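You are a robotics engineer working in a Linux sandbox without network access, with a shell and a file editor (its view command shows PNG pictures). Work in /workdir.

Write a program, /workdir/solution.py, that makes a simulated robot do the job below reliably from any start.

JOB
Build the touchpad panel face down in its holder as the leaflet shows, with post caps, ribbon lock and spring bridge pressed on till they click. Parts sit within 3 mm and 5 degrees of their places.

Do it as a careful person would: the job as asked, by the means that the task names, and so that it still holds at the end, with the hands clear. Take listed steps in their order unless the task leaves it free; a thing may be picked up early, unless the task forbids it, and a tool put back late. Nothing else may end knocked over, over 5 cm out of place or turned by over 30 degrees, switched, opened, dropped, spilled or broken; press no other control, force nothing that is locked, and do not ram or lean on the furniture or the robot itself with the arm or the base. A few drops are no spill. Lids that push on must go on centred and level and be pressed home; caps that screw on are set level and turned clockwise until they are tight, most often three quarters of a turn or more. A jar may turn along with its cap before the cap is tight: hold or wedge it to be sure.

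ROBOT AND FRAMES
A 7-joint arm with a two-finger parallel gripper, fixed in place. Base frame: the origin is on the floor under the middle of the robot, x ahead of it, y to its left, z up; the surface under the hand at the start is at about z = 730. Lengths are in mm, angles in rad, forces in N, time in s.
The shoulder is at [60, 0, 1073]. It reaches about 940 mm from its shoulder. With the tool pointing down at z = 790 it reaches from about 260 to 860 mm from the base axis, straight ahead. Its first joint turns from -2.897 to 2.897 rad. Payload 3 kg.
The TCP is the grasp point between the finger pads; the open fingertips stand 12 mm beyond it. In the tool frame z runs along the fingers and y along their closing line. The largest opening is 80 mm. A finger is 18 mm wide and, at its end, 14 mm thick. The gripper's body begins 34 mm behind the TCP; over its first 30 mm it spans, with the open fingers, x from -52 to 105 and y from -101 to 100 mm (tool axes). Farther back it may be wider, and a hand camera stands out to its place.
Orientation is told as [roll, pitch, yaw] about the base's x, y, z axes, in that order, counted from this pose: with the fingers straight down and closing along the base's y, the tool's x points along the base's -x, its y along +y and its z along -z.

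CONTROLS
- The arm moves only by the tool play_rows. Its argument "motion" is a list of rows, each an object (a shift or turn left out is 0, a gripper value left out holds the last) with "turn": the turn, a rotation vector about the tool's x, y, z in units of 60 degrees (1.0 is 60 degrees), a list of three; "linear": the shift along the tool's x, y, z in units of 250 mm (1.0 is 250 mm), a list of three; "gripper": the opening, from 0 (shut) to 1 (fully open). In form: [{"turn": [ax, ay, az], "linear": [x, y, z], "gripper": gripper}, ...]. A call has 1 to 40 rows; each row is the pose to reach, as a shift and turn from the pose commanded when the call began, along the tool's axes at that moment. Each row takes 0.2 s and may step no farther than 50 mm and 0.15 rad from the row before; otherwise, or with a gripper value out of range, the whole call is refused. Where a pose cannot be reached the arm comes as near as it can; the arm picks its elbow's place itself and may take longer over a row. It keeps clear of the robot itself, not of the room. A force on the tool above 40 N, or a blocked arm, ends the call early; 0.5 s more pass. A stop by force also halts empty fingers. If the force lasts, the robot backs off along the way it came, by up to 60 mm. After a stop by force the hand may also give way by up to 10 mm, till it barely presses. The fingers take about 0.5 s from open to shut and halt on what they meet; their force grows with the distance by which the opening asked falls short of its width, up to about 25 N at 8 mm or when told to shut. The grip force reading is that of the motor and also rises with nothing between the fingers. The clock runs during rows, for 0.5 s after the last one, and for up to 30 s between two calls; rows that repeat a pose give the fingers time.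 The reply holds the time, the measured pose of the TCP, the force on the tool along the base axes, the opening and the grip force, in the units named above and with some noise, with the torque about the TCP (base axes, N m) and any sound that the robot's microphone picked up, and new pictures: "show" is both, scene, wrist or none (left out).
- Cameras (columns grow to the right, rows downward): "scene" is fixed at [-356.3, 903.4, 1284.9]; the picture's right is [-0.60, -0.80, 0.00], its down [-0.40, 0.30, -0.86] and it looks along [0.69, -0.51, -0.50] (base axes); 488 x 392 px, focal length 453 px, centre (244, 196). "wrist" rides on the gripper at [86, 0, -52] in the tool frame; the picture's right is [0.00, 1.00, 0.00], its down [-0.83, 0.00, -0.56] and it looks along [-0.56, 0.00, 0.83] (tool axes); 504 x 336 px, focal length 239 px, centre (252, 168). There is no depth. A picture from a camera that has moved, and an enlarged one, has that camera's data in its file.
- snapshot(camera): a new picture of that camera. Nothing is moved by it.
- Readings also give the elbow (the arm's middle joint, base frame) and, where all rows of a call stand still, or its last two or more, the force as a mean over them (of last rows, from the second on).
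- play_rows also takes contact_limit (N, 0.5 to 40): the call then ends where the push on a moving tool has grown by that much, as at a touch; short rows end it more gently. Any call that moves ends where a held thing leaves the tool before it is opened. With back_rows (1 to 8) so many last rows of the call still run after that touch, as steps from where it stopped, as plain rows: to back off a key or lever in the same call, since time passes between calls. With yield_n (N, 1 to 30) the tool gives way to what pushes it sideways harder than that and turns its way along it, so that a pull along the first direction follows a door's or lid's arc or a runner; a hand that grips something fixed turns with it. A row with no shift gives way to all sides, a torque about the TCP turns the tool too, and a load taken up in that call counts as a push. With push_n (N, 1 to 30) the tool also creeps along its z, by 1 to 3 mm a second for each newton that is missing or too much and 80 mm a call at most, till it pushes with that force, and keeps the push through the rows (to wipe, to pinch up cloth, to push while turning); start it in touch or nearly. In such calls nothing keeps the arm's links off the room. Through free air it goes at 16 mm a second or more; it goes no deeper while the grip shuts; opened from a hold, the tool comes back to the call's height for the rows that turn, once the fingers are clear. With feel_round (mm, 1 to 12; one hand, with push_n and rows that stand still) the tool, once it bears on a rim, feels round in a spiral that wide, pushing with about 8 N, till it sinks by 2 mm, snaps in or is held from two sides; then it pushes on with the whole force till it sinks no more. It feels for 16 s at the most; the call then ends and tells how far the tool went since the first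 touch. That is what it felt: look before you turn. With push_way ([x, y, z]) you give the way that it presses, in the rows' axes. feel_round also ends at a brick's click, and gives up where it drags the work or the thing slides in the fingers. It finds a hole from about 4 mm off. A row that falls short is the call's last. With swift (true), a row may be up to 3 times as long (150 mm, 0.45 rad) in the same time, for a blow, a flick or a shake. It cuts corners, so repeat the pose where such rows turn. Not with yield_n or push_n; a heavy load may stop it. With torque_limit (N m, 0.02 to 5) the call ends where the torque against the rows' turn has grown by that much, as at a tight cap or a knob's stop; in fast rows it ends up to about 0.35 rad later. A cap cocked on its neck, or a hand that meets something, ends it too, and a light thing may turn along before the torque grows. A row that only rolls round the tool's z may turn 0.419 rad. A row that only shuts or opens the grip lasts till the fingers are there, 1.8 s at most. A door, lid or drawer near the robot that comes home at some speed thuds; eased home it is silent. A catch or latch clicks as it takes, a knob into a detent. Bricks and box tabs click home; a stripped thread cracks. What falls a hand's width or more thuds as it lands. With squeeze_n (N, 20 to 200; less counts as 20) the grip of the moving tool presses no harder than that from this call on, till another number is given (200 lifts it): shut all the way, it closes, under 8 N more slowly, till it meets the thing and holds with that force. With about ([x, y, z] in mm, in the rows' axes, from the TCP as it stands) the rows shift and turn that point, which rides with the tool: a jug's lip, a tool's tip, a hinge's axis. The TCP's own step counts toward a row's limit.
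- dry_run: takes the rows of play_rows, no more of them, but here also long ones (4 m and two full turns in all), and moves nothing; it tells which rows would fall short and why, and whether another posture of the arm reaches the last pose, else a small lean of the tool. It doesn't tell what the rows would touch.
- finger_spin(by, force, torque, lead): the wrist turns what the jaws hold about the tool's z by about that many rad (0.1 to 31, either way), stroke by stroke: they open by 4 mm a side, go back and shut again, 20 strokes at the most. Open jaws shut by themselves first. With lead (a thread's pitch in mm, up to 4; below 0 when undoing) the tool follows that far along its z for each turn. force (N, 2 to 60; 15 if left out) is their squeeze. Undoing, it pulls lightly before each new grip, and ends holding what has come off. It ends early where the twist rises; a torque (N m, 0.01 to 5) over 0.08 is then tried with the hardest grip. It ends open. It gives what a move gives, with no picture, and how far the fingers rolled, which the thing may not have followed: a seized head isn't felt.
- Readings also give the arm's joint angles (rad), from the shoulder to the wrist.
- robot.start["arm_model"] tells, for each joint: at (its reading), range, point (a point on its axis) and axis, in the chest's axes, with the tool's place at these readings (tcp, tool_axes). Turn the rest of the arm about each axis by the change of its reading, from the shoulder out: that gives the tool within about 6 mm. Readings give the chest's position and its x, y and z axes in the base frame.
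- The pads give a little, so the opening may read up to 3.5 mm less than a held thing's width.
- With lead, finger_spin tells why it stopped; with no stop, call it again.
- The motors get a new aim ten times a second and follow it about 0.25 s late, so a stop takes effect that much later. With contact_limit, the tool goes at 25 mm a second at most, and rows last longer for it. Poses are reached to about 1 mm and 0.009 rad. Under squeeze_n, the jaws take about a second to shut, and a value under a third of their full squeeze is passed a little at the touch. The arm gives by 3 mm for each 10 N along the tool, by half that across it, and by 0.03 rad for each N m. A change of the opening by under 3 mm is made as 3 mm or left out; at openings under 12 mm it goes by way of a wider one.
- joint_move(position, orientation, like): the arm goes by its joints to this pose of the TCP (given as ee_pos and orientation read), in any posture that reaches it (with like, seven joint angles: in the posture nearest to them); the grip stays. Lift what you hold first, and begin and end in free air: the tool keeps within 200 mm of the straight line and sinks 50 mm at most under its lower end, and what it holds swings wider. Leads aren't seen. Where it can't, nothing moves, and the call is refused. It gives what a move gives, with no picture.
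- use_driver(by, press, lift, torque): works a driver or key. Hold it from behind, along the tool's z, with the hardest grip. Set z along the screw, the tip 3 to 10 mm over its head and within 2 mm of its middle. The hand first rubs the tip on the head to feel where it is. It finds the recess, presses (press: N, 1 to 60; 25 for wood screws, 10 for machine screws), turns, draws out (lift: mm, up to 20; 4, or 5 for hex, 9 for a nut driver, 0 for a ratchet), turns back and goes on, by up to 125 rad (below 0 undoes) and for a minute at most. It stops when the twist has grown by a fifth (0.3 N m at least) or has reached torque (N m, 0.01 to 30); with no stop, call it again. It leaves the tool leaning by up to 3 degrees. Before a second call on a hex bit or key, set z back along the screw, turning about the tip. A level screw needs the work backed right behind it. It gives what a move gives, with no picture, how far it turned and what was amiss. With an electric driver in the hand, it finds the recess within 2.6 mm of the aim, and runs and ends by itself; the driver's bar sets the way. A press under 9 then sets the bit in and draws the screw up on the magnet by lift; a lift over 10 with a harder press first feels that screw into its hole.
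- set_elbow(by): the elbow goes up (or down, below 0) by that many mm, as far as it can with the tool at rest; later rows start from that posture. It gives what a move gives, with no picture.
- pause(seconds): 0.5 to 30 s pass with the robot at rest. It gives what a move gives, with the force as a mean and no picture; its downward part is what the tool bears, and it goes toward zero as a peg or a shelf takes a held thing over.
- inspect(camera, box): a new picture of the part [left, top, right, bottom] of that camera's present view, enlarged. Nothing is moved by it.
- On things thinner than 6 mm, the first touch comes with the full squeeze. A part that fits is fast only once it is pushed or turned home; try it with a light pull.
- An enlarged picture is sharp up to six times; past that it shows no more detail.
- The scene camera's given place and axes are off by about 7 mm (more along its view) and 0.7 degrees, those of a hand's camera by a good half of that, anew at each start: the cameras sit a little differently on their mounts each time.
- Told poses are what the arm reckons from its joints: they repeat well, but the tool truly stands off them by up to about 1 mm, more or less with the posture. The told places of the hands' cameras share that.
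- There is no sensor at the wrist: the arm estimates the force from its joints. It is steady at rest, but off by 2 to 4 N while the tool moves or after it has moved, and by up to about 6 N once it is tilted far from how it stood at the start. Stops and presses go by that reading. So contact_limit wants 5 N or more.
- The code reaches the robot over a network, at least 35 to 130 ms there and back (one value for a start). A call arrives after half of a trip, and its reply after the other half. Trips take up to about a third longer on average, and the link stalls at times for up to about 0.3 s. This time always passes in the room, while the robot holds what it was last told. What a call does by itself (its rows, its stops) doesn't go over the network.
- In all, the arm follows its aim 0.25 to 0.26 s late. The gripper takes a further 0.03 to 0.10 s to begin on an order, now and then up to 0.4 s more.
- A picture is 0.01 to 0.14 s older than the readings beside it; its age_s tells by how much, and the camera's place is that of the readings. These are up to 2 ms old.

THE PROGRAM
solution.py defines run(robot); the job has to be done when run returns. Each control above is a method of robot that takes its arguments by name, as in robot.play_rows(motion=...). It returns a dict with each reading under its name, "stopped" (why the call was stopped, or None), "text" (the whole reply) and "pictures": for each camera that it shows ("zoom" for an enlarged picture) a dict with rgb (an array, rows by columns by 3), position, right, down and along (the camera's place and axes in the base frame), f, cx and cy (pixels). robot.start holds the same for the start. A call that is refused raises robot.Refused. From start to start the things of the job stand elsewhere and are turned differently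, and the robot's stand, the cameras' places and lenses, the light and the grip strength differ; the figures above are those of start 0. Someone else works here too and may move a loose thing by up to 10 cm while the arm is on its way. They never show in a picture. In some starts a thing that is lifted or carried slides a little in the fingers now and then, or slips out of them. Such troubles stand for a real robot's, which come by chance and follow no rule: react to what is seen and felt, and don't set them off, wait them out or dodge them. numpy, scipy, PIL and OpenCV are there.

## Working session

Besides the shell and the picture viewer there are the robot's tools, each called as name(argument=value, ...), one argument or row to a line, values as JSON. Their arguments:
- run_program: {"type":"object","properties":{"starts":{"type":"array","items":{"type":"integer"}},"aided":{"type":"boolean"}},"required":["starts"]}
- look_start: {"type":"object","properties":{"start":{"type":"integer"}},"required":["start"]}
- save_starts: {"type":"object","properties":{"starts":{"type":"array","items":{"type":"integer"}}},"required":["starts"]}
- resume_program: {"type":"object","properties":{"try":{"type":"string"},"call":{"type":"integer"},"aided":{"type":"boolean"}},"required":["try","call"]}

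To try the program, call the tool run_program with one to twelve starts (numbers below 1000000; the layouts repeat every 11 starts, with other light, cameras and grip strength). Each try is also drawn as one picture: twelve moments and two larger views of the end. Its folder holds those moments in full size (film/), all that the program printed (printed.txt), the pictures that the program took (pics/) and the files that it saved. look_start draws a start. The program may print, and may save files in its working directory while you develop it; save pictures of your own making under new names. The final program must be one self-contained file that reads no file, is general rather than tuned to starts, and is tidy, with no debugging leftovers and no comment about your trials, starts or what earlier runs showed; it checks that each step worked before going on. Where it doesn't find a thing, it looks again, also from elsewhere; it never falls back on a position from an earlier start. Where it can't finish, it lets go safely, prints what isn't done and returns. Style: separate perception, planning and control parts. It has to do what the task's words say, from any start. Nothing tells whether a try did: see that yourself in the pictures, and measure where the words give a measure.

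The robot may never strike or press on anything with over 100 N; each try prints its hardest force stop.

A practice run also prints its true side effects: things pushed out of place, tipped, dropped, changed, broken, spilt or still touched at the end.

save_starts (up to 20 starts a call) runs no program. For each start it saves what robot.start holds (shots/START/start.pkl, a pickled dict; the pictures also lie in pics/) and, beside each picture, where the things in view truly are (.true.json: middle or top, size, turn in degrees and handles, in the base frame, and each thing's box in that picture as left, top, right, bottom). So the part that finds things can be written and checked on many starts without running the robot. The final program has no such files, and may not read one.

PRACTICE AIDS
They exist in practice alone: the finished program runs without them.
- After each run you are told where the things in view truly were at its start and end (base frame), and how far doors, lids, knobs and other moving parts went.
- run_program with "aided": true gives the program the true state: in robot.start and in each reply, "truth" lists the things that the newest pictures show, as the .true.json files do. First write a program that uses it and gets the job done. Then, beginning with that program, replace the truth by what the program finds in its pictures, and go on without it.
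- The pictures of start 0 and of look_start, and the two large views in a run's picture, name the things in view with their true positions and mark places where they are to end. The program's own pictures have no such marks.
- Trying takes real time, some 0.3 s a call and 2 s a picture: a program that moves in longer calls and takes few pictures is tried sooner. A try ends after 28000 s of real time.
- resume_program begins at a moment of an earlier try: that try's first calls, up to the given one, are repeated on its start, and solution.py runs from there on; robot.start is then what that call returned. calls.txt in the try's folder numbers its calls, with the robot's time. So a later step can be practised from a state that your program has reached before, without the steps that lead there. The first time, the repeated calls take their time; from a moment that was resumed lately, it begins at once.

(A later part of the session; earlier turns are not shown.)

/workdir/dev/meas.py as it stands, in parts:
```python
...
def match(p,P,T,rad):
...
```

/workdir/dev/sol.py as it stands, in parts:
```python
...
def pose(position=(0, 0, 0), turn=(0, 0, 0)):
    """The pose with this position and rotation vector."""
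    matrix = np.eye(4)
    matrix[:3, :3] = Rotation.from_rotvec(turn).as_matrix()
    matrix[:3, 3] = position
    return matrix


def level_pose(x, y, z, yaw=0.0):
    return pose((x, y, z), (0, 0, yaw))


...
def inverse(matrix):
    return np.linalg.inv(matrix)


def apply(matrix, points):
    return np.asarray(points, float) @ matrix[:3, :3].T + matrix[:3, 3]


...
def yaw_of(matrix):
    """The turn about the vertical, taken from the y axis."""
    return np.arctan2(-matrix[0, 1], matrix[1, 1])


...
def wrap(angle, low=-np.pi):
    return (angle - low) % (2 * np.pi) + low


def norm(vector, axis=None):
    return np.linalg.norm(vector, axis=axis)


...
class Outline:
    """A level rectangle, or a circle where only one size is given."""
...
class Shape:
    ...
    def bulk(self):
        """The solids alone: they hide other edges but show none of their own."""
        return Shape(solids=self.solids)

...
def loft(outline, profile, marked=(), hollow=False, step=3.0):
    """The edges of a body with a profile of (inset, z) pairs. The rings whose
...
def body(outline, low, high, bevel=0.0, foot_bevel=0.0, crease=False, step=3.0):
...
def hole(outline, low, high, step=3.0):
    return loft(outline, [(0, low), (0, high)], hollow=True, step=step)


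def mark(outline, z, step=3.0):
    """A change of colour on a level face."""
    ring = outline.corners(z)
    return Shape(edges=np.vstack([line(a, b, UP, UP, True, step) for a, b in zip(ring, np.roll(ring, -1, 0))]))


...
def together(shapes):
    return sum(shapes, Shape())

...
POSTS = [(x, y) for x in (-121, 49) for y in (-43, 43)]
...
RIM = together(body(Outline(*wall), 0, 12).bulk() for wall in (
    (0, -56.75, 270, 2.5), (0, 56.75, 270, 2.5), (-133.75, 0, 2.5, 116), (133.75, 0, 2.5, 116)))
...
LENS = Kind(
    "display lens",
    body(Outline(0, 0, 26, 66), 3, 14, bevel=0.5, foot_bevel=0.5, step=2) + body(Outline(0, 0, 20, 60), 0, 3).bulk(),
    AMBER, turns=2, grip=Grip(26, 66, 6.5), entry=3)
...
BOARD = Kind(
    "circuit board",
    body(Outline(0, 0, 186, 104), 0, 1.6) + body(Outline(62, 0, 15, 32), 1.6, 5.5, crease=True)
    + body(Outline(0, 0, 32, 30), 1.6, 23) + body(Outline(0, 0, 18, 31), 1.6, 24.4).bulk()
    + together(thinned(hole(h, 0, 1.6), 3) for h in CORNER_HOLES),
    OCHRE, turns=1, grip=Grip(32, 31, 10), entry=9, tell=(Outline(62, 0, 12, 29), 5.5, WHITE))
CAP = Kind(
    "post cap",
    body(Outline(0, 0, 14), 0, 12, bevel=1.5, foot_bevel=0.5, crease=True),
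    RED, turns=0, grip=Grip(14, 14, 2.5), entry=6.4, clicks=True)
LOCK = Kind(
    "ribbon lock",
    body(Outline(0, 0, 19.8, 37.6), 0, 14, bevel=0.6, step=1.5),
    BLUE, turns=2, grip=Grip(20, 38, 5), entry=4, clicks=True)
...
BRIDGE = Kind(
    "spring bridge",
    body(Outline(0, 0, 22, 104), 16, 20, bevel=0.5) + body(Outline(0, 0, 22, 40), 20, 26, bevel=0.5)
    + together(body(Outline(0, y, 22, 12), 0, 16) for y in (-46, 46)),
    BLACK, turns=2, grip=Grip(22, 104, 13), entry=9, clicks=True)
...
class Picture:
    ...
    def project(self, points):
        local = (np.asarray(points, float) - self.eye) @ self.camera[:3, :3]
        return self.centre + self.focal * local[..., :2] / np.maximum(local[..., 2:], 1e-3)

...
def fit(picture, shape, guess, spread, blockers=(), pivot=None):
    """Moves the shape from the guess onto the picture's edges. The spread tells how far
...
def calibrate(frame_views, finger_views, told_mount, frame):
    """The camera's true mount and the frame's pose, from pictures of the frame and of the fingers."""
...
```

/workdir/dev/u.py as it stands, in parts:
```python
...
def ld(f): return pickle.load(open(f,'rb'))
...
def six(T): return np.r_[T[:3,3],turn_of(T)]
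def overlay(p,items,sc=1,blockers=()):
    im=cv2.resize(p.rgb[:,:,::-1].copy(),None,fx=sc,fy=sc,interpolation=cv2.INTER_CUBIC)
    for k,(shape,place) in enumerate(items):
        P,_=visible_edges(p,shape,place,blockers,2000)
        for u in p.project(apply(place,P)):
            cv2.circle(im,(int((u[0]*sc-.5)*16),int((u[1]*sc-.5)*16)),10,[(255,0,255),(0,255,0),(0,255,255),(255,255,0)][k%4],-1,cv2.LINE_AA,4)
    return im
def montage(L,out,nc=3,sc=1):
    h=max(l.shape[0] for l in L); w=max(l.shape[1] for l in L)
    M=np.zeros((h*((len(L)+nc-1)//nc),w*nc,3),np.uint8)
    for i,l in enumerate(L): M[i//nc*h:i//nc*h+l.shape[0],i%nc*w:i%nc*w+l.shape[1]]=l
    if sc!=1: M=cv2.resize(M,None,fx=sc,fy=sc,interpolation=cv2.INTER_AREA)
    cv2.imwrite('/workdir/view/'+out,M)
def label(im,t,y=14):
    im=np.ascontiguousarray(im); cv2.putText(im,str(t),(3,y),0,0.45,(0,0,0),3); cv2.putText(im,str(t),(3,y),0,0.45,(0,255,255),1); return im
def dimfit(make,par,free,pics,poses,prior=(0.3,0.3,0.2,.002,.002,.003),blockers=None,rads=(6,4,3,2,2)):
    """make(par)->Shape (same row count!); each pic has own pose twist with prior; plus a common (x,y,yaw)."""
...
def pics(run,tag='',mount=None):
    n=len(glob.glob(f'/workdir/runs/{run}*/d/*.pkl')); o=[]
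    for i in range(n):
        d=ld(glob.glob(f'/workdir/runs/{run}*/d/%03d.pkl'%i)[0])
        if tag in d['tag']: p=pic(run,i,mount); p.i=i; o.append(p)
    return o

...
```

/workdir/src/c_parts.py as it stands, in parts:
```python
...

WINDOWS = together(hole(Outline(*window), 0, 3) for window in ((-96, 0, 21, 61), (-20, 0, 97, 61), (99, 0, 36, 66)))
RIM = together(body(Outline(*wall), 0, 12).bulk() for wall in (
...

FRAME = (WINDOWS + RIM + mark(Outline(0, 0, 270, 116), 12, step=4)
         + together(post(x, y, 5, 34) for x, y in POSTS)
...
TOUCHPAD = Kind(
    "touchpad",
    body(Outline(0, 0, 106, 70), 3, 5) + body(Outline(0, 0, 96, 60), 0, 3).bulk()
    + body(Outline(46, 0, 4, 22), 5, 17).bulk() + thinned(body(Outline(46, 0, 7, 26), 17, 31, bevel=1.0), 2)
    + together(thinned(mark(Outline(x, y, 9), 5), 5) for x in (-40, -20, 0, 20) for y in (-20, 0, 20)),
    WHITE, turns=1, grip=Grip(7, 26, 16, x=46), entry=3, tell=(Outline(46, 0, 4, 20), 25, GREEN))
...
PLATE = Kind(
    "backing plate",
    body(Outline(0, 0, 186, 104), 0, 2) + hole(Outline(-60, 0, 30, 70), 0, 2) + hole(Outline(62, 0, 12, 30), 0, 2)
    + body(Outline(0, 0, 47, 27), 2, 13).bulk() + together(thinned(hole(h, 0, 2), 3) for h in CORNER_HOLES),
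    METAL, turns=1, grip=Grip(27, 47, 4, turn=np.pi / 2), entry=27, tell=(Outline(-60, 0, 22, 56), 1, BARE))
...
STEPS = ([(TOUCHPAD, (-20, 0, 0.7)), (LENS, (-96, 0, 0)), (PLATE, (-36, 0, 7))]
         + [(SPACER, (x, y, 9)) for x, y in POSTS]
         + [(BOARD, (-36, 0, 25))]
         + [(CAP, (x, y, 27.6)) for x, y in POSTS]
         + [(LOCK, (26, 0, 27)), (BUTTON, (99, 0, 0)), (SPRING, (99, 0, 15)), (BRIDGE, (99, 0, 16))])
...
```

```bash
cd /workdir && cat > dev/k1.py <<'EOF'
import re,sys,glob,numpy as np
def vec(l): return np.array([float(x) for x in re.search(r'\[([-\d. ]+)\|([-\d. ]+)\]',l).group(0).strip('[]').replace('|',' ').split()])
def steps(f):
    cur=None; out=[]
    for l in open(f):
        if l.startswith('STEP'): cur=dict(kind=re.match(r'STEP (.*?) \(',l).group(1),held=[],heldT=[]); out.append(cur)
        if cur is None: continue
        k=l.split()[0] if l.split() else ''
        if k=='held': cur['held'].append(vec(l)); cur['sup']=l.split(']')[1].split()[:2]
        if k in('hover','lower','feel','push','placed','local','take'): cur[k]=vec(l); cur[k+'_l']=l
    return out
if __name__=='__main__':
  np.set_printoptions(precision=1,suppress=True,linewidth=200)
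  R={}
  for f in sorted(glob.glob(f'runs/{sys.argv[1]}_*/log.txt')):
    for s in steps(f):
        if 'lower' in s: s['s']=f.split('start')[1][:-8]; R.setdefault(s['kind'],[]).append(s)
  for k,L in R.items():
    H=np.array([s['held'][-2] for s in L]); H2=np.array([s['held'][-1] for s in L]); P=np.array([s['placed'] for s in L]); Z=np.array([s['lower'][2] for s in L if 'feel' not in s]); F=np.array([s['local'] for s in L])
    print(f"{k:15s} n={len(L)} feel={sum('feel' in s for s in L)} held",np.median(H,0)[:3],H.std(0)[:3],'d',np.median(H2-H,0)[:3],(H2-H).std(0)[:3],'placed',np.median(P,0)[:3],P.std(0)[:3],'z',np.round([np.median(Z),Z.std()],1),'loc',F.std(0)[:3])
  for k,L in R.items():
    for s in L:
        if 'feel' in s: print(s['s'],k,'held',s['held'][-2][:3],s['held'][-1][:3],'hover',s['hover'][:2],'low',s['lower'][:3],'feel',s['feel'][:3],'placed',s['placed'][:3],'loc',s['local'][:3],s['local_l'].split(']')[1].strip())
EOF
python3 dev/k1.py 016
```

```text
touchpad        n=11 feel=0 held [0.3 0.  0.4] [0.5 0.1 0.2] d [0.  0.  0.1] [0.7 0.1 0.2] placed [-0.2  1.1 -0.7] [0.4 0.8 0.2] z [0.2 0.2] loc [0.1 0.2 0.1]
display lens    n=11 feel=2 held [-0.6 -0.1  1.8] [0.3 0.1 0.3] d [-0.2  0.   0.3] [0.3 0.1 0.5] placed [-0.3 -0.5 -2.2] [0.4 0.8 0.1] z [0.1 0.6] loc [0.2 0.3 0.1]
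backing plate   n=11 feel=0 held [0.  0.  1.4] [0.2 0.1 0.2] d [0. 0. 0.] [0.  0.1 0. ] placed [ 0.   0.  -0.7] [0.3 0.5 0.2] z [-1.3  0.2] loc [0. 0. 0.]
grey spacer     n=44 feel=2 held [0.  0.  0.5] [0.2 0.1 0.3] d [-0.2  0.   0.1] [0.1 0.  0.1] placed [-0.2 -0.1  0.2] [0.5 0.4 0.3] z [-0.3  0.3] loc [0.5 0.5 0. ]
circuit board   n=11 feel=1 held [-0.1  0.   1.3] [0.2 0.1 0.2] d [0. 0. 0.] [0.3 0.1 0. ] placed [-0.3  0.3 -1. ] [1.  0.6 0.6] z [-1.2  0.2] loc [0.6 0.5 0.1]
post cap        n=43 feel=5 held [-0.7  0.   0.9] [0.2 0.1 0.4] d [-0.2  0.   0.2] [0.2 0.  0.3] placed [ 0.1  0.2 -0.8] [0.4 0.6 0.3] z [0.6 0.3] loc [0.5 0.5 0. ]
ribbon lock     n=10 feel=9 held [-0.5  0.   0.9] [0.2 0.1 0.2] d [0.  0.  0.1] [0.1 0.1 0.1] placed [ 0.7  0.7 -0.1] [1.3 0.8 0.3] z [1. 0.] loc [0.6 0.3 0.1]
door button     n=11 feel=3 held [-0.7  0.   0.8] [0.5 0.  0.2] d [0.2 0.  0. ] [0.4 0.  0.1] placed [-0.1 -0.3 -0.5] [0.8 1.  0.2] z [0.2 0.2] loc [0.8 0.7 0.1]
button spring   n=11 feel=5 held [-0.2  0.1  0.5] [0.2 0.1 0.5] d [0.2 0.  0.2] [0.4 0.2 0.8] placed [-0.8 -0.1 -0.8] [1.1 0.9 0.9] z [-0.3  0.1] loc [0.6 0.4 0. ]
spring bridge   n=11 feel=1 held [-0.4  0.   2.4] [0.7 0.1 0.7] d [ 0.1  0.  -0.1] [0.4 0.2 0.7] placed [-0.1 -1.3 -2.1] [0.2 1.1 1.2] z [-0.8  1. ] loc [0.7 0.8 0. ]
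29 display lens held [-0.4 -0.   2.4] [-0.1 -0.2  1.8] hover [0.4 0. ] low [ 0.6 -1.5  1.9] feel [-0.4 -1.9  0.9] placed [-0.3 -1.5 -2.2] loc [ 0.1  0.3 -0.1] 0.89 107
32 display lens held [-1.  -0.3  2.1] [-0.9 -0.1  2.3] hover [-0.4 -0. ] low [ 0.1 -0.3  2.2] feel [-0.1  0.9  0.3] placed [-0.4  0.1 -2.2] loc [ 0.3 -0.2 -0.2] 0.92 118
30 grey spacer held [-0.1 -0.1  0.8] [-0.3 -0.1  1. ] hover [-0.1 -0.4] low [ 0.8 -0.9 25.1] feel [-1.4  0.6 -0.2] placed [-1.5  0.7 -0.4] loc [ 0.8  0.2 -0. ] 0.95 39
31 grey spacer held [-0.3 -0.1  0.8] [-0.4 -0.1  0.9] hover [0.4 0.3] low [ 1.3 -0.2 24.8] feel [-2.8 -0.8 -0.5] placed [-1.9 -1.2 -1.3] loc [-0.3  0.5  0. ] 0.76 62
24 circuit board held [ 0.1 -0.   1.1] [-0.6 -0.1  1.1] hover [-0.4 -0.2] low [-0.3  0.5  8.4] feel [ 3.2  2.6 -1.3] placed [ 2.9  1.2 -0.6] loc [-1.7  0.8 -0.1] 0.8 103
23 post cap held [-1.2 -0.   0.6] [-1.5 -0.   0.8] hover [0.4 0. ] low [0.2 0.2 5.9] feel [-2.3 -0.2  0.4] placed [-0.2 -1.  -0.7] loc [-0.6 -0.1 -0. ] 1.0 20
25 post cap held [-1.  -0.   1.1] [-0.9 -0.   1.1] hover [0.5 0.2] low [ 0.9 -0.1  6.8] feel [-1.6  1.3  1.2] placed [-0.1  1.2 -0.7] loc [-0.4 -0.3  0. ] 0.74 23
29 post cap held [-0.6 -0.1  0.7] [-0.4 -0.1  0.5] hover [-0.1  0.5] low [0.1 0.3 6.5] feel [-2.3  0.1  0.7] placed [-0.6  0.4 -0.6] loc [0.2 0.  0. ] 1.0 20
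31 post cap held [-0.8 -0.   1.5] [-0.2 -0.   1.1] hover [ 0.3 -0.6] low [-0.3 -0.3  5.6] feel [-2.2 -0.7  1.3] placed [-0.6 -0.8 -1.8] loc [-0.   0.2  0. ] 0.58 36
33 post cap held [-0.5 -0.1  1. ] [-0.6 -0.1  1.1] hover [-0.6 -0.8] low [-0.1 -0.8  6.7] feel [-1.3 -1.3  1.2] placed [-0.7 -1.  -1. ] loc [-1.   0.5 -0. ] 0.45 64
23 ribbon lock held [-0.5  0.2  1. ] [-0.6  0.1  1.1] hover [0.2 0.5] low [0.3 0.1 3.6] feel [1.3 2.  0.7] placed [ 1.3  0.7 -0.4] loc [ 0.6 -0.6 -0. ] 0.74 19
24 ribbon lock held [-0.2 -0.2  0.6] [-0.1 -0.1  0.5] hover [ 0.3 -0.3] low [ 0.1 -0.3  3.7] feel [ 1.8 -0.1  1.3] placed [ 1.4 -0.5  0.2] loc [-0.6  0.4  0. ] 0.85 27
26 ribbon lock held [-0.5  0.   0.6] [-0.5  0.1  0.7] hover [0.3 0.2] low [0.4 0.4 3.3] feel [ 1.4 -2.4  0.6] placed [ 1.4 -1.2  0. ] loc [-0.1  0.3  0. ] 0.83 24
27 ribbon lock held [-0.8 -0.   0.7] [-0.8  0.   0.7] hover [-0.2 -0. ] low [-0.3  0.2  3.8] feel [ 1.3  0.1 -0.2] placed [ 1.4 -0.2  0.1] loc [-1.  -0.1 -0. ] 0.83 24
29 ribbon lock held [-0.4 -0.1  0.9] [-0.4 -0.1  0.9] hover [-0.4 -0.3] low [-0.4 -1.   3.6] feel [-1.6  2.1  0.8] placed [-1.4  0.7 -0.9] loc [-0.9 -0.3 -0.1] 0.82 22
30 ribbon lock held [-0.5 -0.1  0.9] [-0.6 -0.1  1. ] hover [0.3 0.5] low [ 0.2 -0.   3.4] feel [-1.3  1.7  1. ] placed [-1.3  0.8 -0.1] loc [-0.7 -0.3 -0.1] 0.8 25
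31 ribbon lock held [-0.7  0.   1.2] [-0.8 -0.   1.3] hover [-0.3 -0.3] low [-0.4 -1.2  3.8] feel [1.6 2.5 1.1] placed [1.4 1.4 0.1] loc [ 0.5 -0.3 -0. ] 0.83 23
32 ribbon lock held [-0.7 -0.   1.4] [-0.7 -0.1  1.5] hover [ 0.1 -0.3] low [ 0.1 -0.6  4.1] feel [-1.6  2.6  1.5] placed [-1.6  1.1 -0.1] loc [-0.   0.3  0. ] 0.87 23
33 ribbon lock held [-0.6  0.   1. ] [-0.6 -0.   0.9] hover [-0.6  0.2] low [-0.5  0.2  3.4] feel [-1.7  2.3  1.2] placed [-1.2  1.4 -0.3] loc [ 0.3 -0.3 -0. ] 1.0 22
25 door button held [-0.9 -0.   0.4] [-0.6  0.   0.3] hover [ 0.1 -0.3] low [-0.1 -0.4  3.3] feel [-0.6  2.8 -0.5] placed [-0.5  1.7 -0.7] loc [0.7 0.4 0. ] 0.81 97
29 door button held [ 0.6 -0.1  0.2] [-0.6  0.   0. ] hover [0.2 0.2] low [ 0.2  0.4 12.8] feel [ 3.  -1.8 12.9] placed [ 1.6 -2.9  0.2] loc [ 0.6 -0.6  0. ] 0.75 97
31 door button held [-0.9 -0.   1. ] [-0.2  0.   0.7] hover [0.3 0.2] low [ 0.2 -0.6  3.3] feel [-1.8  0.4 -0.2] placed [-1.9  0.2 -0.6] loc [-1.  -1.  -0.1] 0.82 99
25 button spring held [-0.2 -0.2  0.5] [-0.8  0.1  0.8] hover [ 0.2 -0.3] low [ 0.6 -0.2  9.9] feel [-3.4  1.6 -0.2] placed [-2.2  0.6 -1.8] loc [0.8 0.  0. ] 1.0 17
26 button spring held [-0.1  0.2  0.2] [ 0.3 -0.1  0.8] hover [-0.1  0. ] low [ 0.2 -0.6  9.5] feel [-1.3  1.2 -0.5] placed [-1.2  1.3 -1.2] loc [ 0.8 -0.9 -0.1] 1.0 21
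29 button spring held [-0.5 -0.1  0.7] [-0.6 -0.1  0.7] hover [-0.7 -0.6] low [-0.9  0.5 18.5] feel [-2.1 -1.  16.6] placed [ 1.9 -0.9  1.6] loc [ 0.7 -0.2 -0. ] 0.81 26
31 button spring held [ 0.2 -0.2  0.3] [-0.2  0.3  0.4] hover [-0.  -0.1] low [ 0.2 -0.2  9.7] feel [-2.5 -0.3 -0.5] placed [-2.2 -0.8 -1.4] loc [ 0.6 -1.1 -0.1] 1.0 20
32 button spring held [-0.3  0.1  0.7] [0.3 0.1 0.9] hover [-0.3  0. ] low [0.5 0.2 9.3] feel [-0.8 -2.2 -0.1] placed [-0.8 -2.1 -1.3] loc [0.9 0.  0. ] 1.0 16
29 spring bridge held [ 0.5 -0.1  2.8] [-0.2 -0.   2.8] hover [0.2 0.4] low [ 0.3 -0.7  6.2] feel [ 0.6 -4.4  5.6] placed [ 0.4 -2.7  1.8] loc [ 0.1 -0.5  0. ] 0.94 65
```

```bash
cd /workdir && for s in 23 24 26 27 32; do awk '/^STEP ribbon/{p=1} /^STEP door/{p=0} p' runs/016_start$s/log.txt | grep "^lower\|^feel\|^push\|^placed" | sed 's/stopped in row [0-9]*: //g; s/the commanded pose[^[]*//g' | cut -c1-210; echo; done; grep -i "lock" -A8 runs/014_start8/printed.txt | cut -c1-200 | head -30
```

```text
lower 401.9 [0.3 0.1 3.6|0.001 0.001 0.002] F [-0.7, -0.3, 1.3] 19.3 the force on the tool changed by as much as was asked; 
feel 411.9 [1.3 2.0 0.7|0.001 0.007 0.004] F [2.4, 0.1, -0.9] 19.3 it sank and bears again, or is held from two sides; [-2.7, -0.7, -2.5] it sank and bears again, or is held from two sides; 
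push 414.9 [1.1 0.4 -0.6|-0.006 0.009 0.004] F [-6.4, -6.3, 29.0] 19.3  heard: snap
placed [1.3 0.7 -0.4|0.002 0.002 0.003] 0.94 80 T(-0.9 0.4 -0.5 yaw 0 tilt 0)

lower 441.4 [0.1 -0.3 3.7|0.005 -0.004 -0.001] F [-3.4, 1.3, 0.7] 19.1 the force on the tool changed by as much as was asked; 
feel 449.1 [1.8 -0.1 1.3|0.005 0.003 -0.020] F [-2.0, -1.2, 1.0] 19.1 it sank and bears again, or is held from two sides; [-0.1, 1.6, 0.1] it sank and bears again, or is held from two sides; 
push 452.0 [1.5 -1.0 -0.2|0.005 0.005 -0.021] F [-11.4, -6.0, 27.0] 19.1  heard: snap
placed [1.4 -0.5 0.2|0.001 0.002 -0.013] 0.94 80 T(1.7 1.6 0.5 yaw -1 tilt 0)

lower 441.0 [0.4 0.4 3.3|-0.001 0.001 -0.004] F [0.4, 0.8, 0.8] 19.3 the force on the tool changed by as much as was asked; 
feel 450.4 [1.4 -2.4 0.6|0.011 0.010 0.004] F [1.2, 4.4, 0.2] 19.3 it sank and bears again, or is held from two sides; [-1.7, -3.6, -2.4] it sank and bears again, or is held from two sides; 
push 453.4 [1.4 -0.7 -1.2|0.020 0.010 0.004] F [-6.5, -5.9, 28.1] 19.3  heard: snap
placed [1.4 -1.2 0.0|-0.003 0.002 0.002] 1.0 80 T(0.3 -1.9 -1.0 yaw -0 tilt 0)

lower 457.3 [-0.3 0.2 3.8|-0.002 0.001 -0.002] F [0.7, -2.1, 0.7] 18.9 the force on the tool changed by as much as was asked; 
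feel 462.8 [1.3 0.1 -0.2|0.002 -0.005 -0.002] F [0.9, -2.7, 0.9] 18.9 it sank and bears again, or is held from two sides; [-1.1, 1.1, -3.8] heard: snap it sank and bears again, or is held from two sides; 
placed [1.4 -0.2 0.1|0.001 0.000 0.004] 0.95 81 T(0.1 1.4 -0.7 yaw -0 tilt 0)

lower 369.9 [0.1 -0.6 4.1|-0.000 -0.000 -0.002] F [0.7, 1.4, 1.2] 19.3 the force on the tool changed by as much as was asked; 
feel 379.1 [-1.6 2.6 1.5|-0.018 -0.003 0.017] F [0.5, 1.7, 1.1] 19.3 it sank and bears again, or is held from two sides; [-1.6, -4.1, -2.5] it sank and bears again, or is held from two sides; 
push 382.1 [-1.3 0.8 -0.3|-0.026 -0.002 0.017] F [-4.9, -1.0, 26.8] 19.3  heard: snap
placed [-1.6 1.1 -0.1|0.002 -0.002 0.016] 0.96 80 T(-0.5 -1.2 -1.0 yaw 1 tilt 0)

ribbon lock (26, 0, 24.6)
  seen [0.66, 0.57, -0.03, 0.0, -0.0, 0.0175] 0.54 94
   shut t 415.8 off [0.21, 0.65, -0.07, -0.002, -0.007, 0.0017] F [0.4, 0.9, 0.2] open 19.2 time_s: 415.8 | joints allow a turn about the tool's z of: [4.014, -3.316]
   hover t 421.4 off None F [2.2, 0.8, 0.0] open 19.2 time_s: 421.4 | joints allow a turn about the tool's z of: [2.618, -4.363]
  hand [-0.2, 0.54, 0.9, -0.0062, 0.0074, 0.0038] 1.0 55
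  frame [-0.45, -0.02, -0.02, 0.0, 0.0, -0.0001] 0.84 25
   trim t 425.5 off [0.27, 0.72, 0.29, 0.0007, 0.0004, -0.0013] F [2.2, 0.1, -0.6] open 19.2 time_s: 425.5 | joints allow a turn about the tool's z of: [2.618, -4.363]
   in t 427.6 off [-0.37, 0.61, -2.9, 0.0007, 0.0004, -0.0013] F [2.6, 1.3, 0.4] open 19.2 time_s: 427.6 | joints allow a turn about the tool's z of: [2.618, -4.363] stopped in row 7: the force on the
   push12 t 429.8 off [-1.26, 0.51, -2.09, 0.0007, -0.0036, -0.0013] F [-1.2, 1.9, 12.2] open 19.2 time_s: 429.8 | joints allow a turn about the tool's z of: [2.618, -4.363]
--
  TRUE [('ribbon lock', [655.0, 85.0, 770.0], [763.0, 777.0], 0)]
door button (99, 0, 0)
  seen [0.6, -0.17, -0.07, -0.0003, -0.0, 0.0048] 0.82 196
   shut t 449.3 off [-0.18, -0.62, -0.17, 0.0, 0.002, -0.0045] F [-0.9, 0.9, -1.7] open 27.0 time_s: 449.3 | joints allow a turn about the tool's z of: [1.396, -5.934]
   hover t 455.8 off None F [0.6, 1.2, -1.9] open 27.0 time_s: 455.8 | joints allow a turn about the tool's z of: [2.618, -4.363]
  hand [-0.38, -0.58, 0.46, 0.002, 0.0089, -0.0024] 0.85 101
  frame [-0.18, 0.79, -0.08, -0.0005, 0.0005, 0.0003] 0.73 111
   trim t 458.9 off [-0.28, 0.1, -0.08, 0.0015, -0.0056, -0.007] F [0.7, 1.4, -2.1] open 27.0 time_s: 458.9 | joints allow a turn about the tool's z of: [2.618, -4.363]
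   spoil t 459.9 off [-1.18, 1.1, -0.17, 0.0015, -0.0056, -0.007] F [0.7, 1.6, -2.0] open 27.0 time_s: 459.9 | joints allow a turn about the tool's z of: [2.618, -4.363]
```

```bash
cd /workdir && cat > dev/k2.py <<'EOF'
from u import *
L=[]
for s in (23,26,27):
  for t in ('ribbon lock table','ribbon lock hand','ribbon lock placed'):
    p=pics(f'016_start{s}',t)[-1]; L.append(label(p.rgb[:,:,::-1].copy(),f'{s} {t}'))
montage(L,'k2.png',3,0.9)
EOF
cd dev && python3 k2.py
```

```text
(no output)
```

View /workdir/view/k2.png

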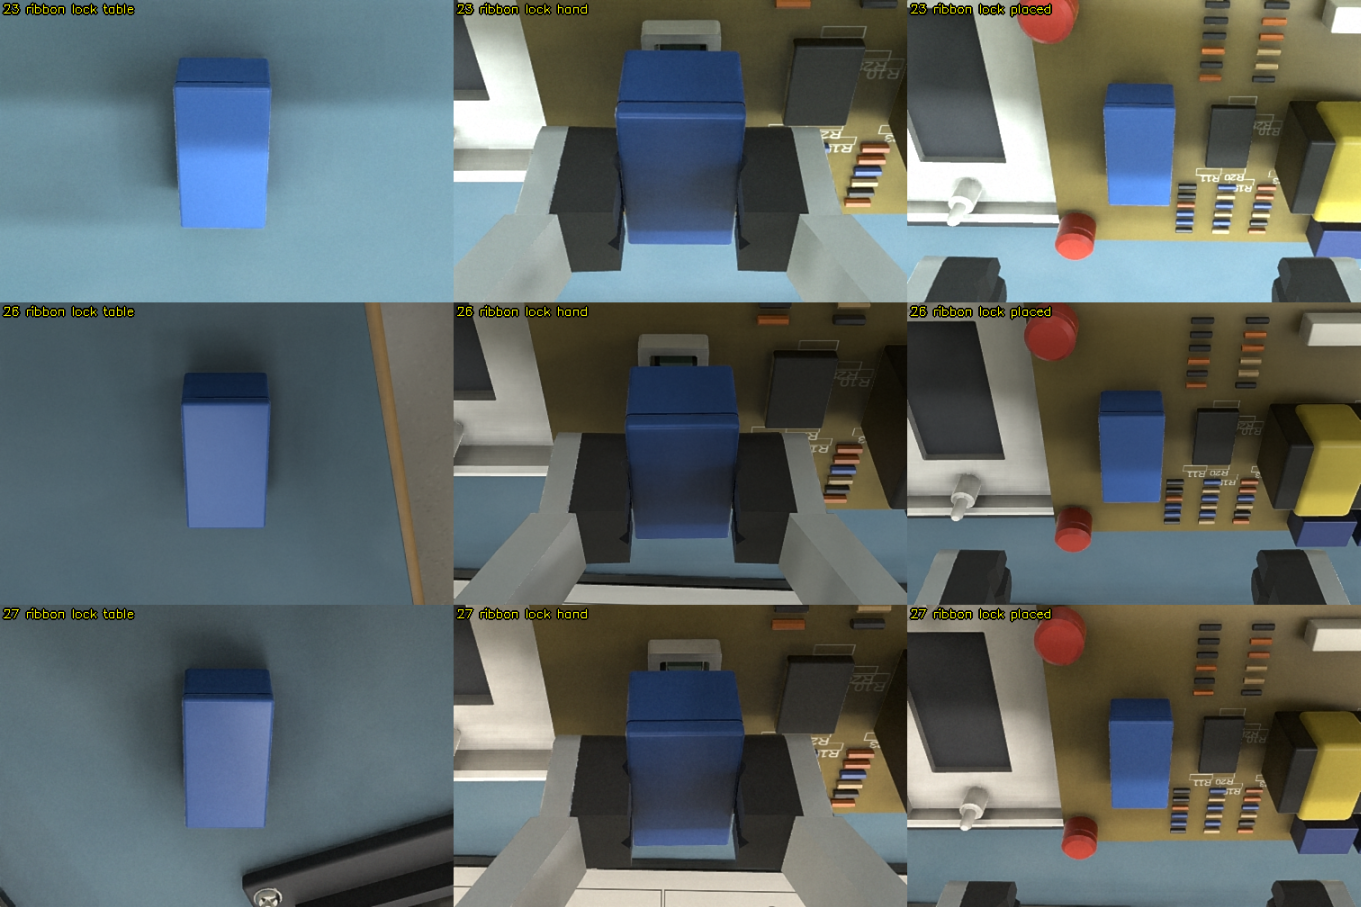

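```bash
cd /workdir && cat >> dev/u.py <<'EOF'
import re
def logvec(l): return np.array([float(x) for x in re.search(r'\[([-\d. ]+)\|([-\d. ]+)\]',l).group(0).strip('[]').replace('|',' ').split()])
def frame_of(run):
    l=[l for l in open(glob.glob(f'/workdir/runs/{run}*/log.txt')[0]) if l.startswith('mount')][0]; v=logvec(l.split('frame')[1]); return pose(v[:3],v[3:])
EOF
cat > dev/k3.py <<'EOF'
from u import *
SOCK=body(Outline(26,0,15,32),26.6,30.5,crease=True,step=1.5)
for s in (23,24,25,26,27,29,30,31,32,33):
    r=f'016_start{s}'; F=frame_of(r)
    p=pics(r,'ribbon lock placed')[-1]; h=pics(r,'ribbon lock hand')[-1]
    o=fit(p,LOCK.shape,F@pose((26,0,27)),(1.5,1.5,.2,.002,.002,.02),[p.hand])
    caps=[fit(p,CAP.shape,F@pose((49,y,27.6)),(1.5,1.5,.2,.002,.002,.0001),[p.hand]) for y in(-43,43)]
    q=pics(r,'circuit board placed')[-1]; b=fit(q,BOARD.shape,F@pose((-36,0,25)),(1.5,1.5,.2,.002,.002,.01),[q.hand]); so=fit(q,SOCK,F,(1.5,1.5,.2,.002,.002,.001),[q.hand])
    print(s,'tool yaw',round(wrap(yaw_of(p.tool)-yaw_of(F)),2),'lock',six(inverse(F)@o.pose)[[0,1,5]],'caps',[six(inverse(F)@c.pose)[:2].round(1).tolist() for c in caps if c.support>.6],'board',six(inverse(F)@b.pose)[:2],'sock',six(inverse(F)@so.pose)[:2],round(so.support,2))
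EOF
cd dev && python3 k3.py
```

```text
23 tool yaw 1.57 lock [24.664 -0.747  0.003] caps [[47.8, -43.9], [48.2, 41.0]] board [-37.269  -0.255] sock [-1.376 -1.065] 0.88
24 tool yaw 1.55 lock [24.63   0.907 -0.017] caps [[47.9, -42.2], [48.0, 42.9]] board [-34.807   1.757] sock [1.068 0.857] 0.78
25 tool yaw 1.57 lock [26.07   0.37   0.007] caps [[49.3, -42.8], [49.5, 42.1]] board [-36.512  -0.574] sock [-0.457 -0.874] 0.78
26 tool yaw 1.57 lock [27.464 -1.248  0.   ] caps [[49.6, -44.2], [49.8, 40.9]] board [-37.208   0.89 ] sock [-1.164  0.313] 0.81
27 tool yaw 1.57 lock [24.637  0.46   0.004] caps [[47.9, -42.7], [48.0, 42.2]] board [-36.39    0.599] sock [-0.217 -0.075] 0.8
29 tool yaw 1.58 lock [27.585 -1.327  0.01 ] caps [[49.6, -44.4]] board [-37.049  -0.09 ] sock [-0.563 -0.759] 0.7
30 tool yaw 1.56 lock [27.237 -0.749  0.002] caps [[49.7, -44.0], [49.7, 41.1]] board [-37.416  -0.001] sock [-1.285 -0.593] 0.76
31 tool yaw 1.56 lock [24.558 -0.974 -0.009] caps [[47.9, -44.1], [48.0, 40.7]] board [-37.915  -0.572] sock [-1.791 -0.951] 0.56
32 tool yaw 1.59 lock [27.629 -1.078  0.018] caps [[49.8, -44.1], [49.9, 41.0]] board [-36.624  -0.214] sock [-0.66  -0.437] 0.72
33 tool yaw 1.57 lock [27.283 -1.529  0.001] caps [[49.5, -44.0], [49.6, 41.2]] board [-36.319   0.17 ] sock [-0.482 -0.062] 0.95
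```

```bash
cd /workdir && cat > dev/k4.py <<'EOF'
from u import *
L=[]
for s,t in ((23,'display lens table'),(23,'display lens gripped'),(23,'display lens placed'),(27,'display lens table'),(30,'display lens table'),(30,'display lens gripped')):
    p=pics(f'016_start{s}',t)[-1]; L.append(label(p.rgb[:,:,::-1].copy(),f'{s} {t} f={p.focal:.0f}'))
montage(L,'k2.png',3,1)
EOF
cd dev && python3 k4.py
```

```text
(no output)
```

View /workdir/view/k2.png

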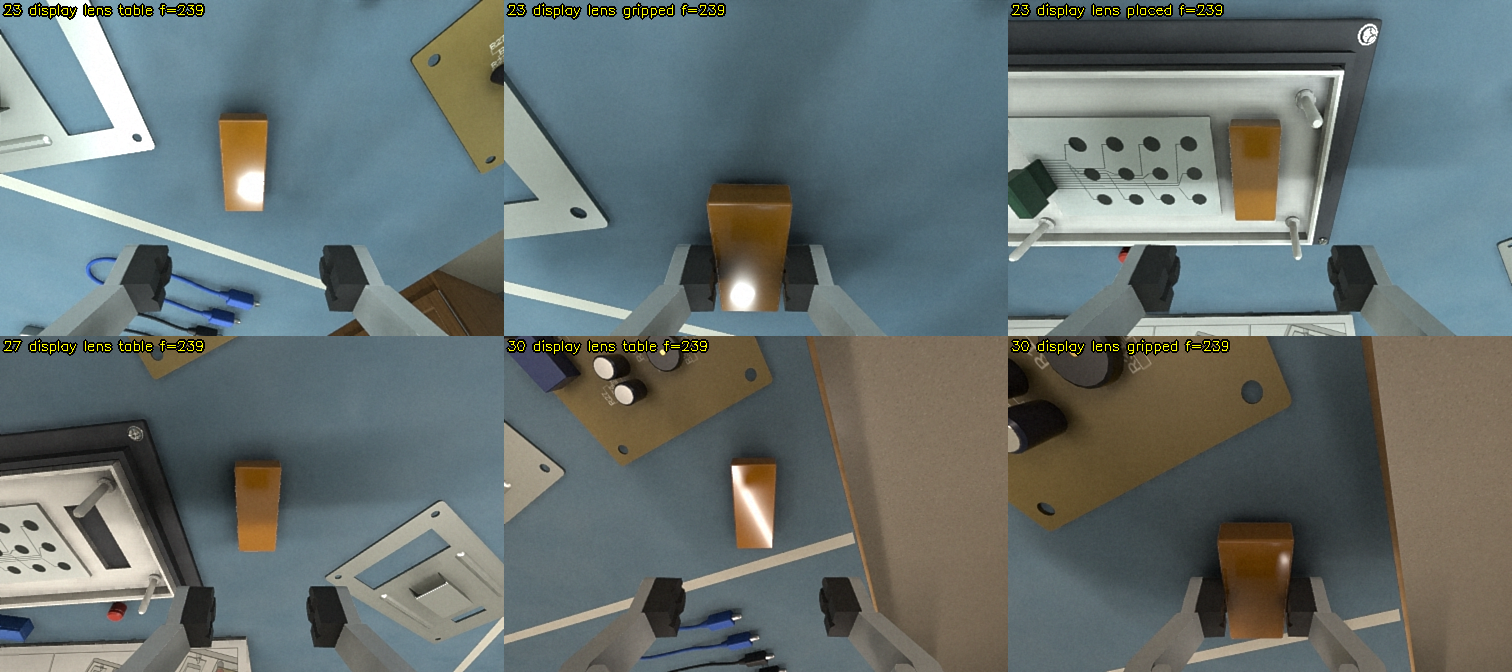

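```bash
cd /workdir && cat >> dev/u.py <<'EOF'
def calib_mount(run):
    return [p for p in pics(run,'survey')][0].d['mount']
def cal_views(run):
    m=calib_mount(run); P=pics(run,'cal',m); return P
EOF
cat > dev/k5.py <<'EOF'
from u import *
def make(q):
    W=together(hole(Outline(*w),q['wlow'],q['floor']) for w in ((-96,0,21+q['dw'],61+q['dw']),(-20,0,97+q['dw'],61+q['dw']),(99,0,36+q['dw'],66+q['dw'])))
    def post(x,y,low,high):
        o=Outline(x,y,q['pd']); return loft(o,[(0,low),(0,high-2.5),(1,high)])+body(o,low,high).bulk()
    return (W+RIM+mark(Outline(0,0,q['L'],q['W']),q['rim'],step=4)+together(post(x,y,5,34) for x,y in POSTS)
       +together(post(99,y,14,q['pin'])+body(Outline(99,y,10),3,14).bulk() for y in(-46,46)))
par=dict(wlow=0,floor=3,dw=0,L=270,W=116,rim=12,pd=5,pin=25)
for S in((23,24),(27,30),(31,33)):
    P=[];T=[]
    for s in S:
        r=f'016_start{s}'; v=cal_views(r)[:4]; P+=v; T+=[frame_of(r)]*4
    q,T2=dimfit(make,par,['floor','dw','L','W','rim','pd','pin'],P,T,prior=(1,1,2,.002,.002,.003),blockers=[[p.hand] for p in P],rads=(2,1.5))
    print(np.array([six(inverse(a)@b)[:3] for a,b in zip(T,T2)])[:,2])
p=P[0]
cv2.imwrite('/workdir/view/k2.png',overlay(p,[(make(q),T2[0])],3,[p.hand]))
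EOF
cd dev && time python3 k5.py
```

```text
res 0.25 {'floor': 3.64, 'dw': 0.6, 'L': 270.57, 'W': 116.55, 'rim': 11.84, 'pd': 4.46, 'pin': 24.16}
[-0.242 -0.191 -0.496  0.102 -0.517 -0.244 -0.448 -0.082]
res 0.2 {'floor': 1.75, 'dw': 0.26, 'L': 269.41, 'W': 116.45, 'rim': 10.63, 'pd': 5.03, 'pin': 22.11}
[1.051 1.541 0.925 1.526 1.097 1.517 1.032 1.406]
res 0.24 {'floor': 2.24, 'dw': 0.23, 'L': 269.88, 'W': 116.56, 'rim': 10.84, 'pd': 4.96, 'pin': 22.77}
[0.713 0.702 0.571 1.155 0.826 1.019 0.636 1.049]
real	0m12.181s
user	0m17.568s
sys	0m0.252s
```

View /workdir/view/k2.png

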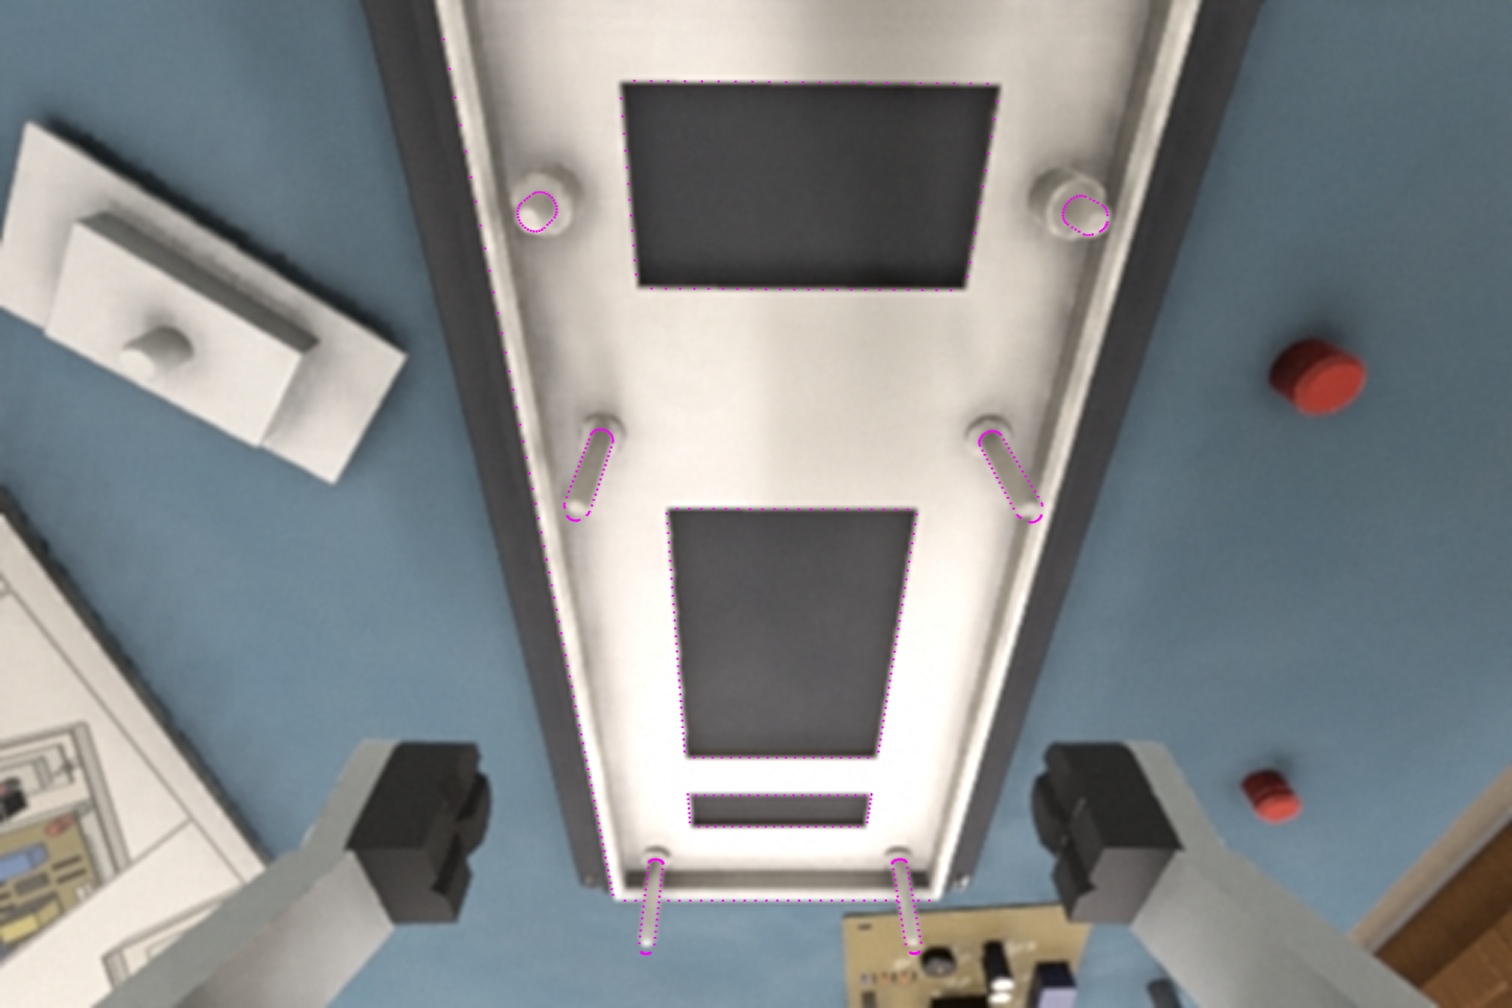

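```bash
cd /workdir && python3 - <<'EOF'
import re
f='src/c_parts.py'; s=open(f).read()
s=s.replace("mark(Outline(0, 0, 270, 116), 12, step=4)","mark(Outline(0, 0, 270.5, 116.5), 12, step=4)")
s=s.replace("((-96, 0, 21, 61), (-20, 0, 97, 61), (99, 0, 36, 66))","((-96, 0, 21.3, 61.3), (-20, 0, 97.3, 61.3), (99, 0, 36.3, 66.3))")
open(f,'w').write(s)
EOF
cat > dev/k6.py <<'EOF'
from u import *
out={}
for s in range(23,34):
    r=f'016_start{s}'; P=pics(r,'cal'); told=P[0].d['mount']; F0=frame_of(r)
    m,F=calibrate(P[:4],[P[3],P[4]],told,F0); out[s]=(m,F)
    o=[]
    for k,t,z in((PLATE,'backing plate',7),(BOARD,'circuit board',25),(TOUCHPAD,'touchpad',.7)):
        p=pics(r,t+' placed',m)[-1]; g=F@pose(dict((a.name,b) for a,b in STEPS)[k.name]); f=fit(p,k.shape,g,(1.5,1.5,1.5,.003,.003,.01),[p.hand]); o.append(six(inverse(g)@f.pose)[:3].round(1).tolist())
    print(s,six(F)[:3].round(1),(six(F)-six(F0))[:3].round(1),o)
pickle.dump(out,open('cal016.pkl','wb'))
EOF
cd dev && time python3 k6.py
```

```text
23 [490.5 364.1 736.1] [-0.   0.1 -0.4] [[-0.0, 0.2, -0.5], [-0.9, -0.2, -0.8], [-0.2, -0.4, -0.3]]
24 [603.3 159.4 735.1] [ 0.  -0.  -0.4] [[-0.0, -0.1, -0.3], [1.4, 1.8, -0.3], [-0.1, 0.7, 0.5]]
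25 [420.5 434.8 736.8] [-0.  -0.  -0.2] [[0.2, 0.9, -0.5], [-0.0, -0.4, -0.8], [0.2, 0.4, -0.2]]
26 [526.3 470.3 736.6] [ 0.  -0.  -0.4] [[-0.4, 0.6, -0.8], [-0.6, 1.1, -0.8], [-0.2, 1.1, -0.2]]
27 [490.5 505.  736.5] [ 0.  -0.  -0.2] [[-0.2, -0.3, -0.8], [0.3, 0.8, -1.1], [-0.2, 0.3, -0.3]]
28 [419.7 362.5 735.8] [ 0.   0.  -0.2] [[0.1, -0.1, -0.8], [0.3, 0.3, -0.9], [0.8, 0.5, -0.6]]
29 [490.5 504.8 736.4] [-0.   0.  -0.4] [[-3.8, -0.0, -0.3], [0.0, 0.3, -1.0], [-0.7, 1.9, -0.8]]
30 [653.8 110.  736.1] [-0.   0.1 -0.3] [[0.6, -0.8, -0.4], [-0.6, 0.2, -1.0], [-0.2, 0.8, 0.0]]
31 [420.4 433.6 736.9] [ 0.   0.1 -0.4] [[-0.5, 0.3, -0.5], [-1.2, -0.5, -1.2], [-0.4, -0.6, -0.9]]
32 [456.1 398.6 736.6] [ 0.   0.  -0.4] [[0.0, -0.6, -0.4], [-0.2, -0.2, -0.8], [-0.1, 0.9, -0.8]]
33 [420.3 433.9 736. ] [ 0.  -0.  -0.3] [[0.3, 1.4, -0.6], [-0.1, 0.2, -0.6], [-1.1, 1.3, -0.2]]
real	0m11.390s
user	0m11.167s
sys	0m0.563s
```

```bash
cd /workdir && cat > dev/k7.py <<'EOF'
from u import *
CAL=ld('cal016.pkl')
def gather(kind,starts,tags=('table','gripped')):
    P=[];T=[]
    for s in starts:
        m,F=CAL[s]; r=f'016_start{s}'
        for t in tags:
            ps=pics(r,kind.name+' '+t,m)
            if not ps: continue
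            p=ps[-1]; tr=[x for x in p.d['truth'] if x['name']==kind.name]
            if not tr: continue
            tr=min(tr,key=lambda x:norm(np.array(x['centre'])-p.tool[:3,3])); g=level_pose(*tr['centre'][:2],F[2,3]-6,np.radians(tr['yaw']))
            g=fit(p,kind.shape,g,(1.5,1.5,.1,.001,.001,.02 if kind.turns else 1e-4),[p.hand]).pose
            P.append(p);T.append(level_pose(*g[:2,3],F[2,3]-6,yaw_of(g)))
    return P,T
def show(P,T,S,name,n=6):
    L=[]
    for p,t in list(zip(P,T))[:n]:
        u=p.project(apply(t,np.vstack(S.rims))); lo=np.maximum(u.min(0)-12,0).astype(int); hi=np.minimum(u.max(0)+12,p.rgb.shape[1::-1]).astype(int)
        sc=int(max(1,min(500/(hi-lo)[0],500/(hi-lo)[1])))
        im=overlay(p,[(S,t)],sc,[p.hand]); L.append(im[lo[1]*sc:hi[1]*sc,lo[0]*sc:hi[0]*sc])
    montage(L,name,3)
if __name__=='__main__':
    def lens(q): return body(Outline(0,0,q['w'],q['l']),q['lo'],q['hi'],bevel=q['b'],foot_bevel=0.5,step=2)+body(Outline(0,0,20,60),0,3).bulk()
    for S in((23,24,25,26),(27,28,30,33)):
        P,T=gather(LENS,S); q,T2=dimfit(lens,dict(w=26,l=66,lo=3,hi=14,b=.5),['w','l','lo','hi'],P,T,prior=(1,1,.2,.001,.001,.01),blockers=[[p.hand] for p in P],rads=(3,2,1.5))
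    show(P,T2,lens(q),'k2.png')
    def bridge(q): return (body(Outline(0,0,q['w'],q['l']),q['lo'],q['hi'],bevel=.5)+body(Outline(0,0,q['w'],q['bl']),q['hi'],q['top'],bevel=.5)+together(body(Outline(0,y*(q['l']/2-6),q['lw'],12),0,q['lo']) for y in(-1,1)))
    for S in((23,24,25,26),(27,29,30,33)):
        P,T=gather(BRIDGE,S); q,T2=dimfit(bridge,dict(w=22,l=104,lo=16,hi=20,bl=40,top=26,lw=22),['w','l','hi','bl','top','lw'],P,T,prior=(1,1,.2,.001,.001,.01),blockers=[[p.hand] for p in P],rads=(3,2,1.5))
    show(P,T2,bridge(q),'k3.png')
EOF
cd dev && time python3 k7.py
```

```text
res 0.15 {'w': 26.0, 'l': 66.0, 'lo': -1.15, 'hi': 11.03}
res 0.2 {'w': 26.0, 'l': 66.0, 'lo': 1.89, 'hi': 12.44}
res 0.2 {'w': 21.92, 'l': 107.61, 'hi': 16.34, 'bl': 37.6, 'top': 23.97, 'lw': 21.78}
res 0.23 {'w': 21.84, 'l': 106.55, 'hi': 17.29, 'bl': 38.84, 'top': 24.5, 'lw': 21.88}
real	0m6.295s
user	0m10.405s
sys	0m0.287s
```

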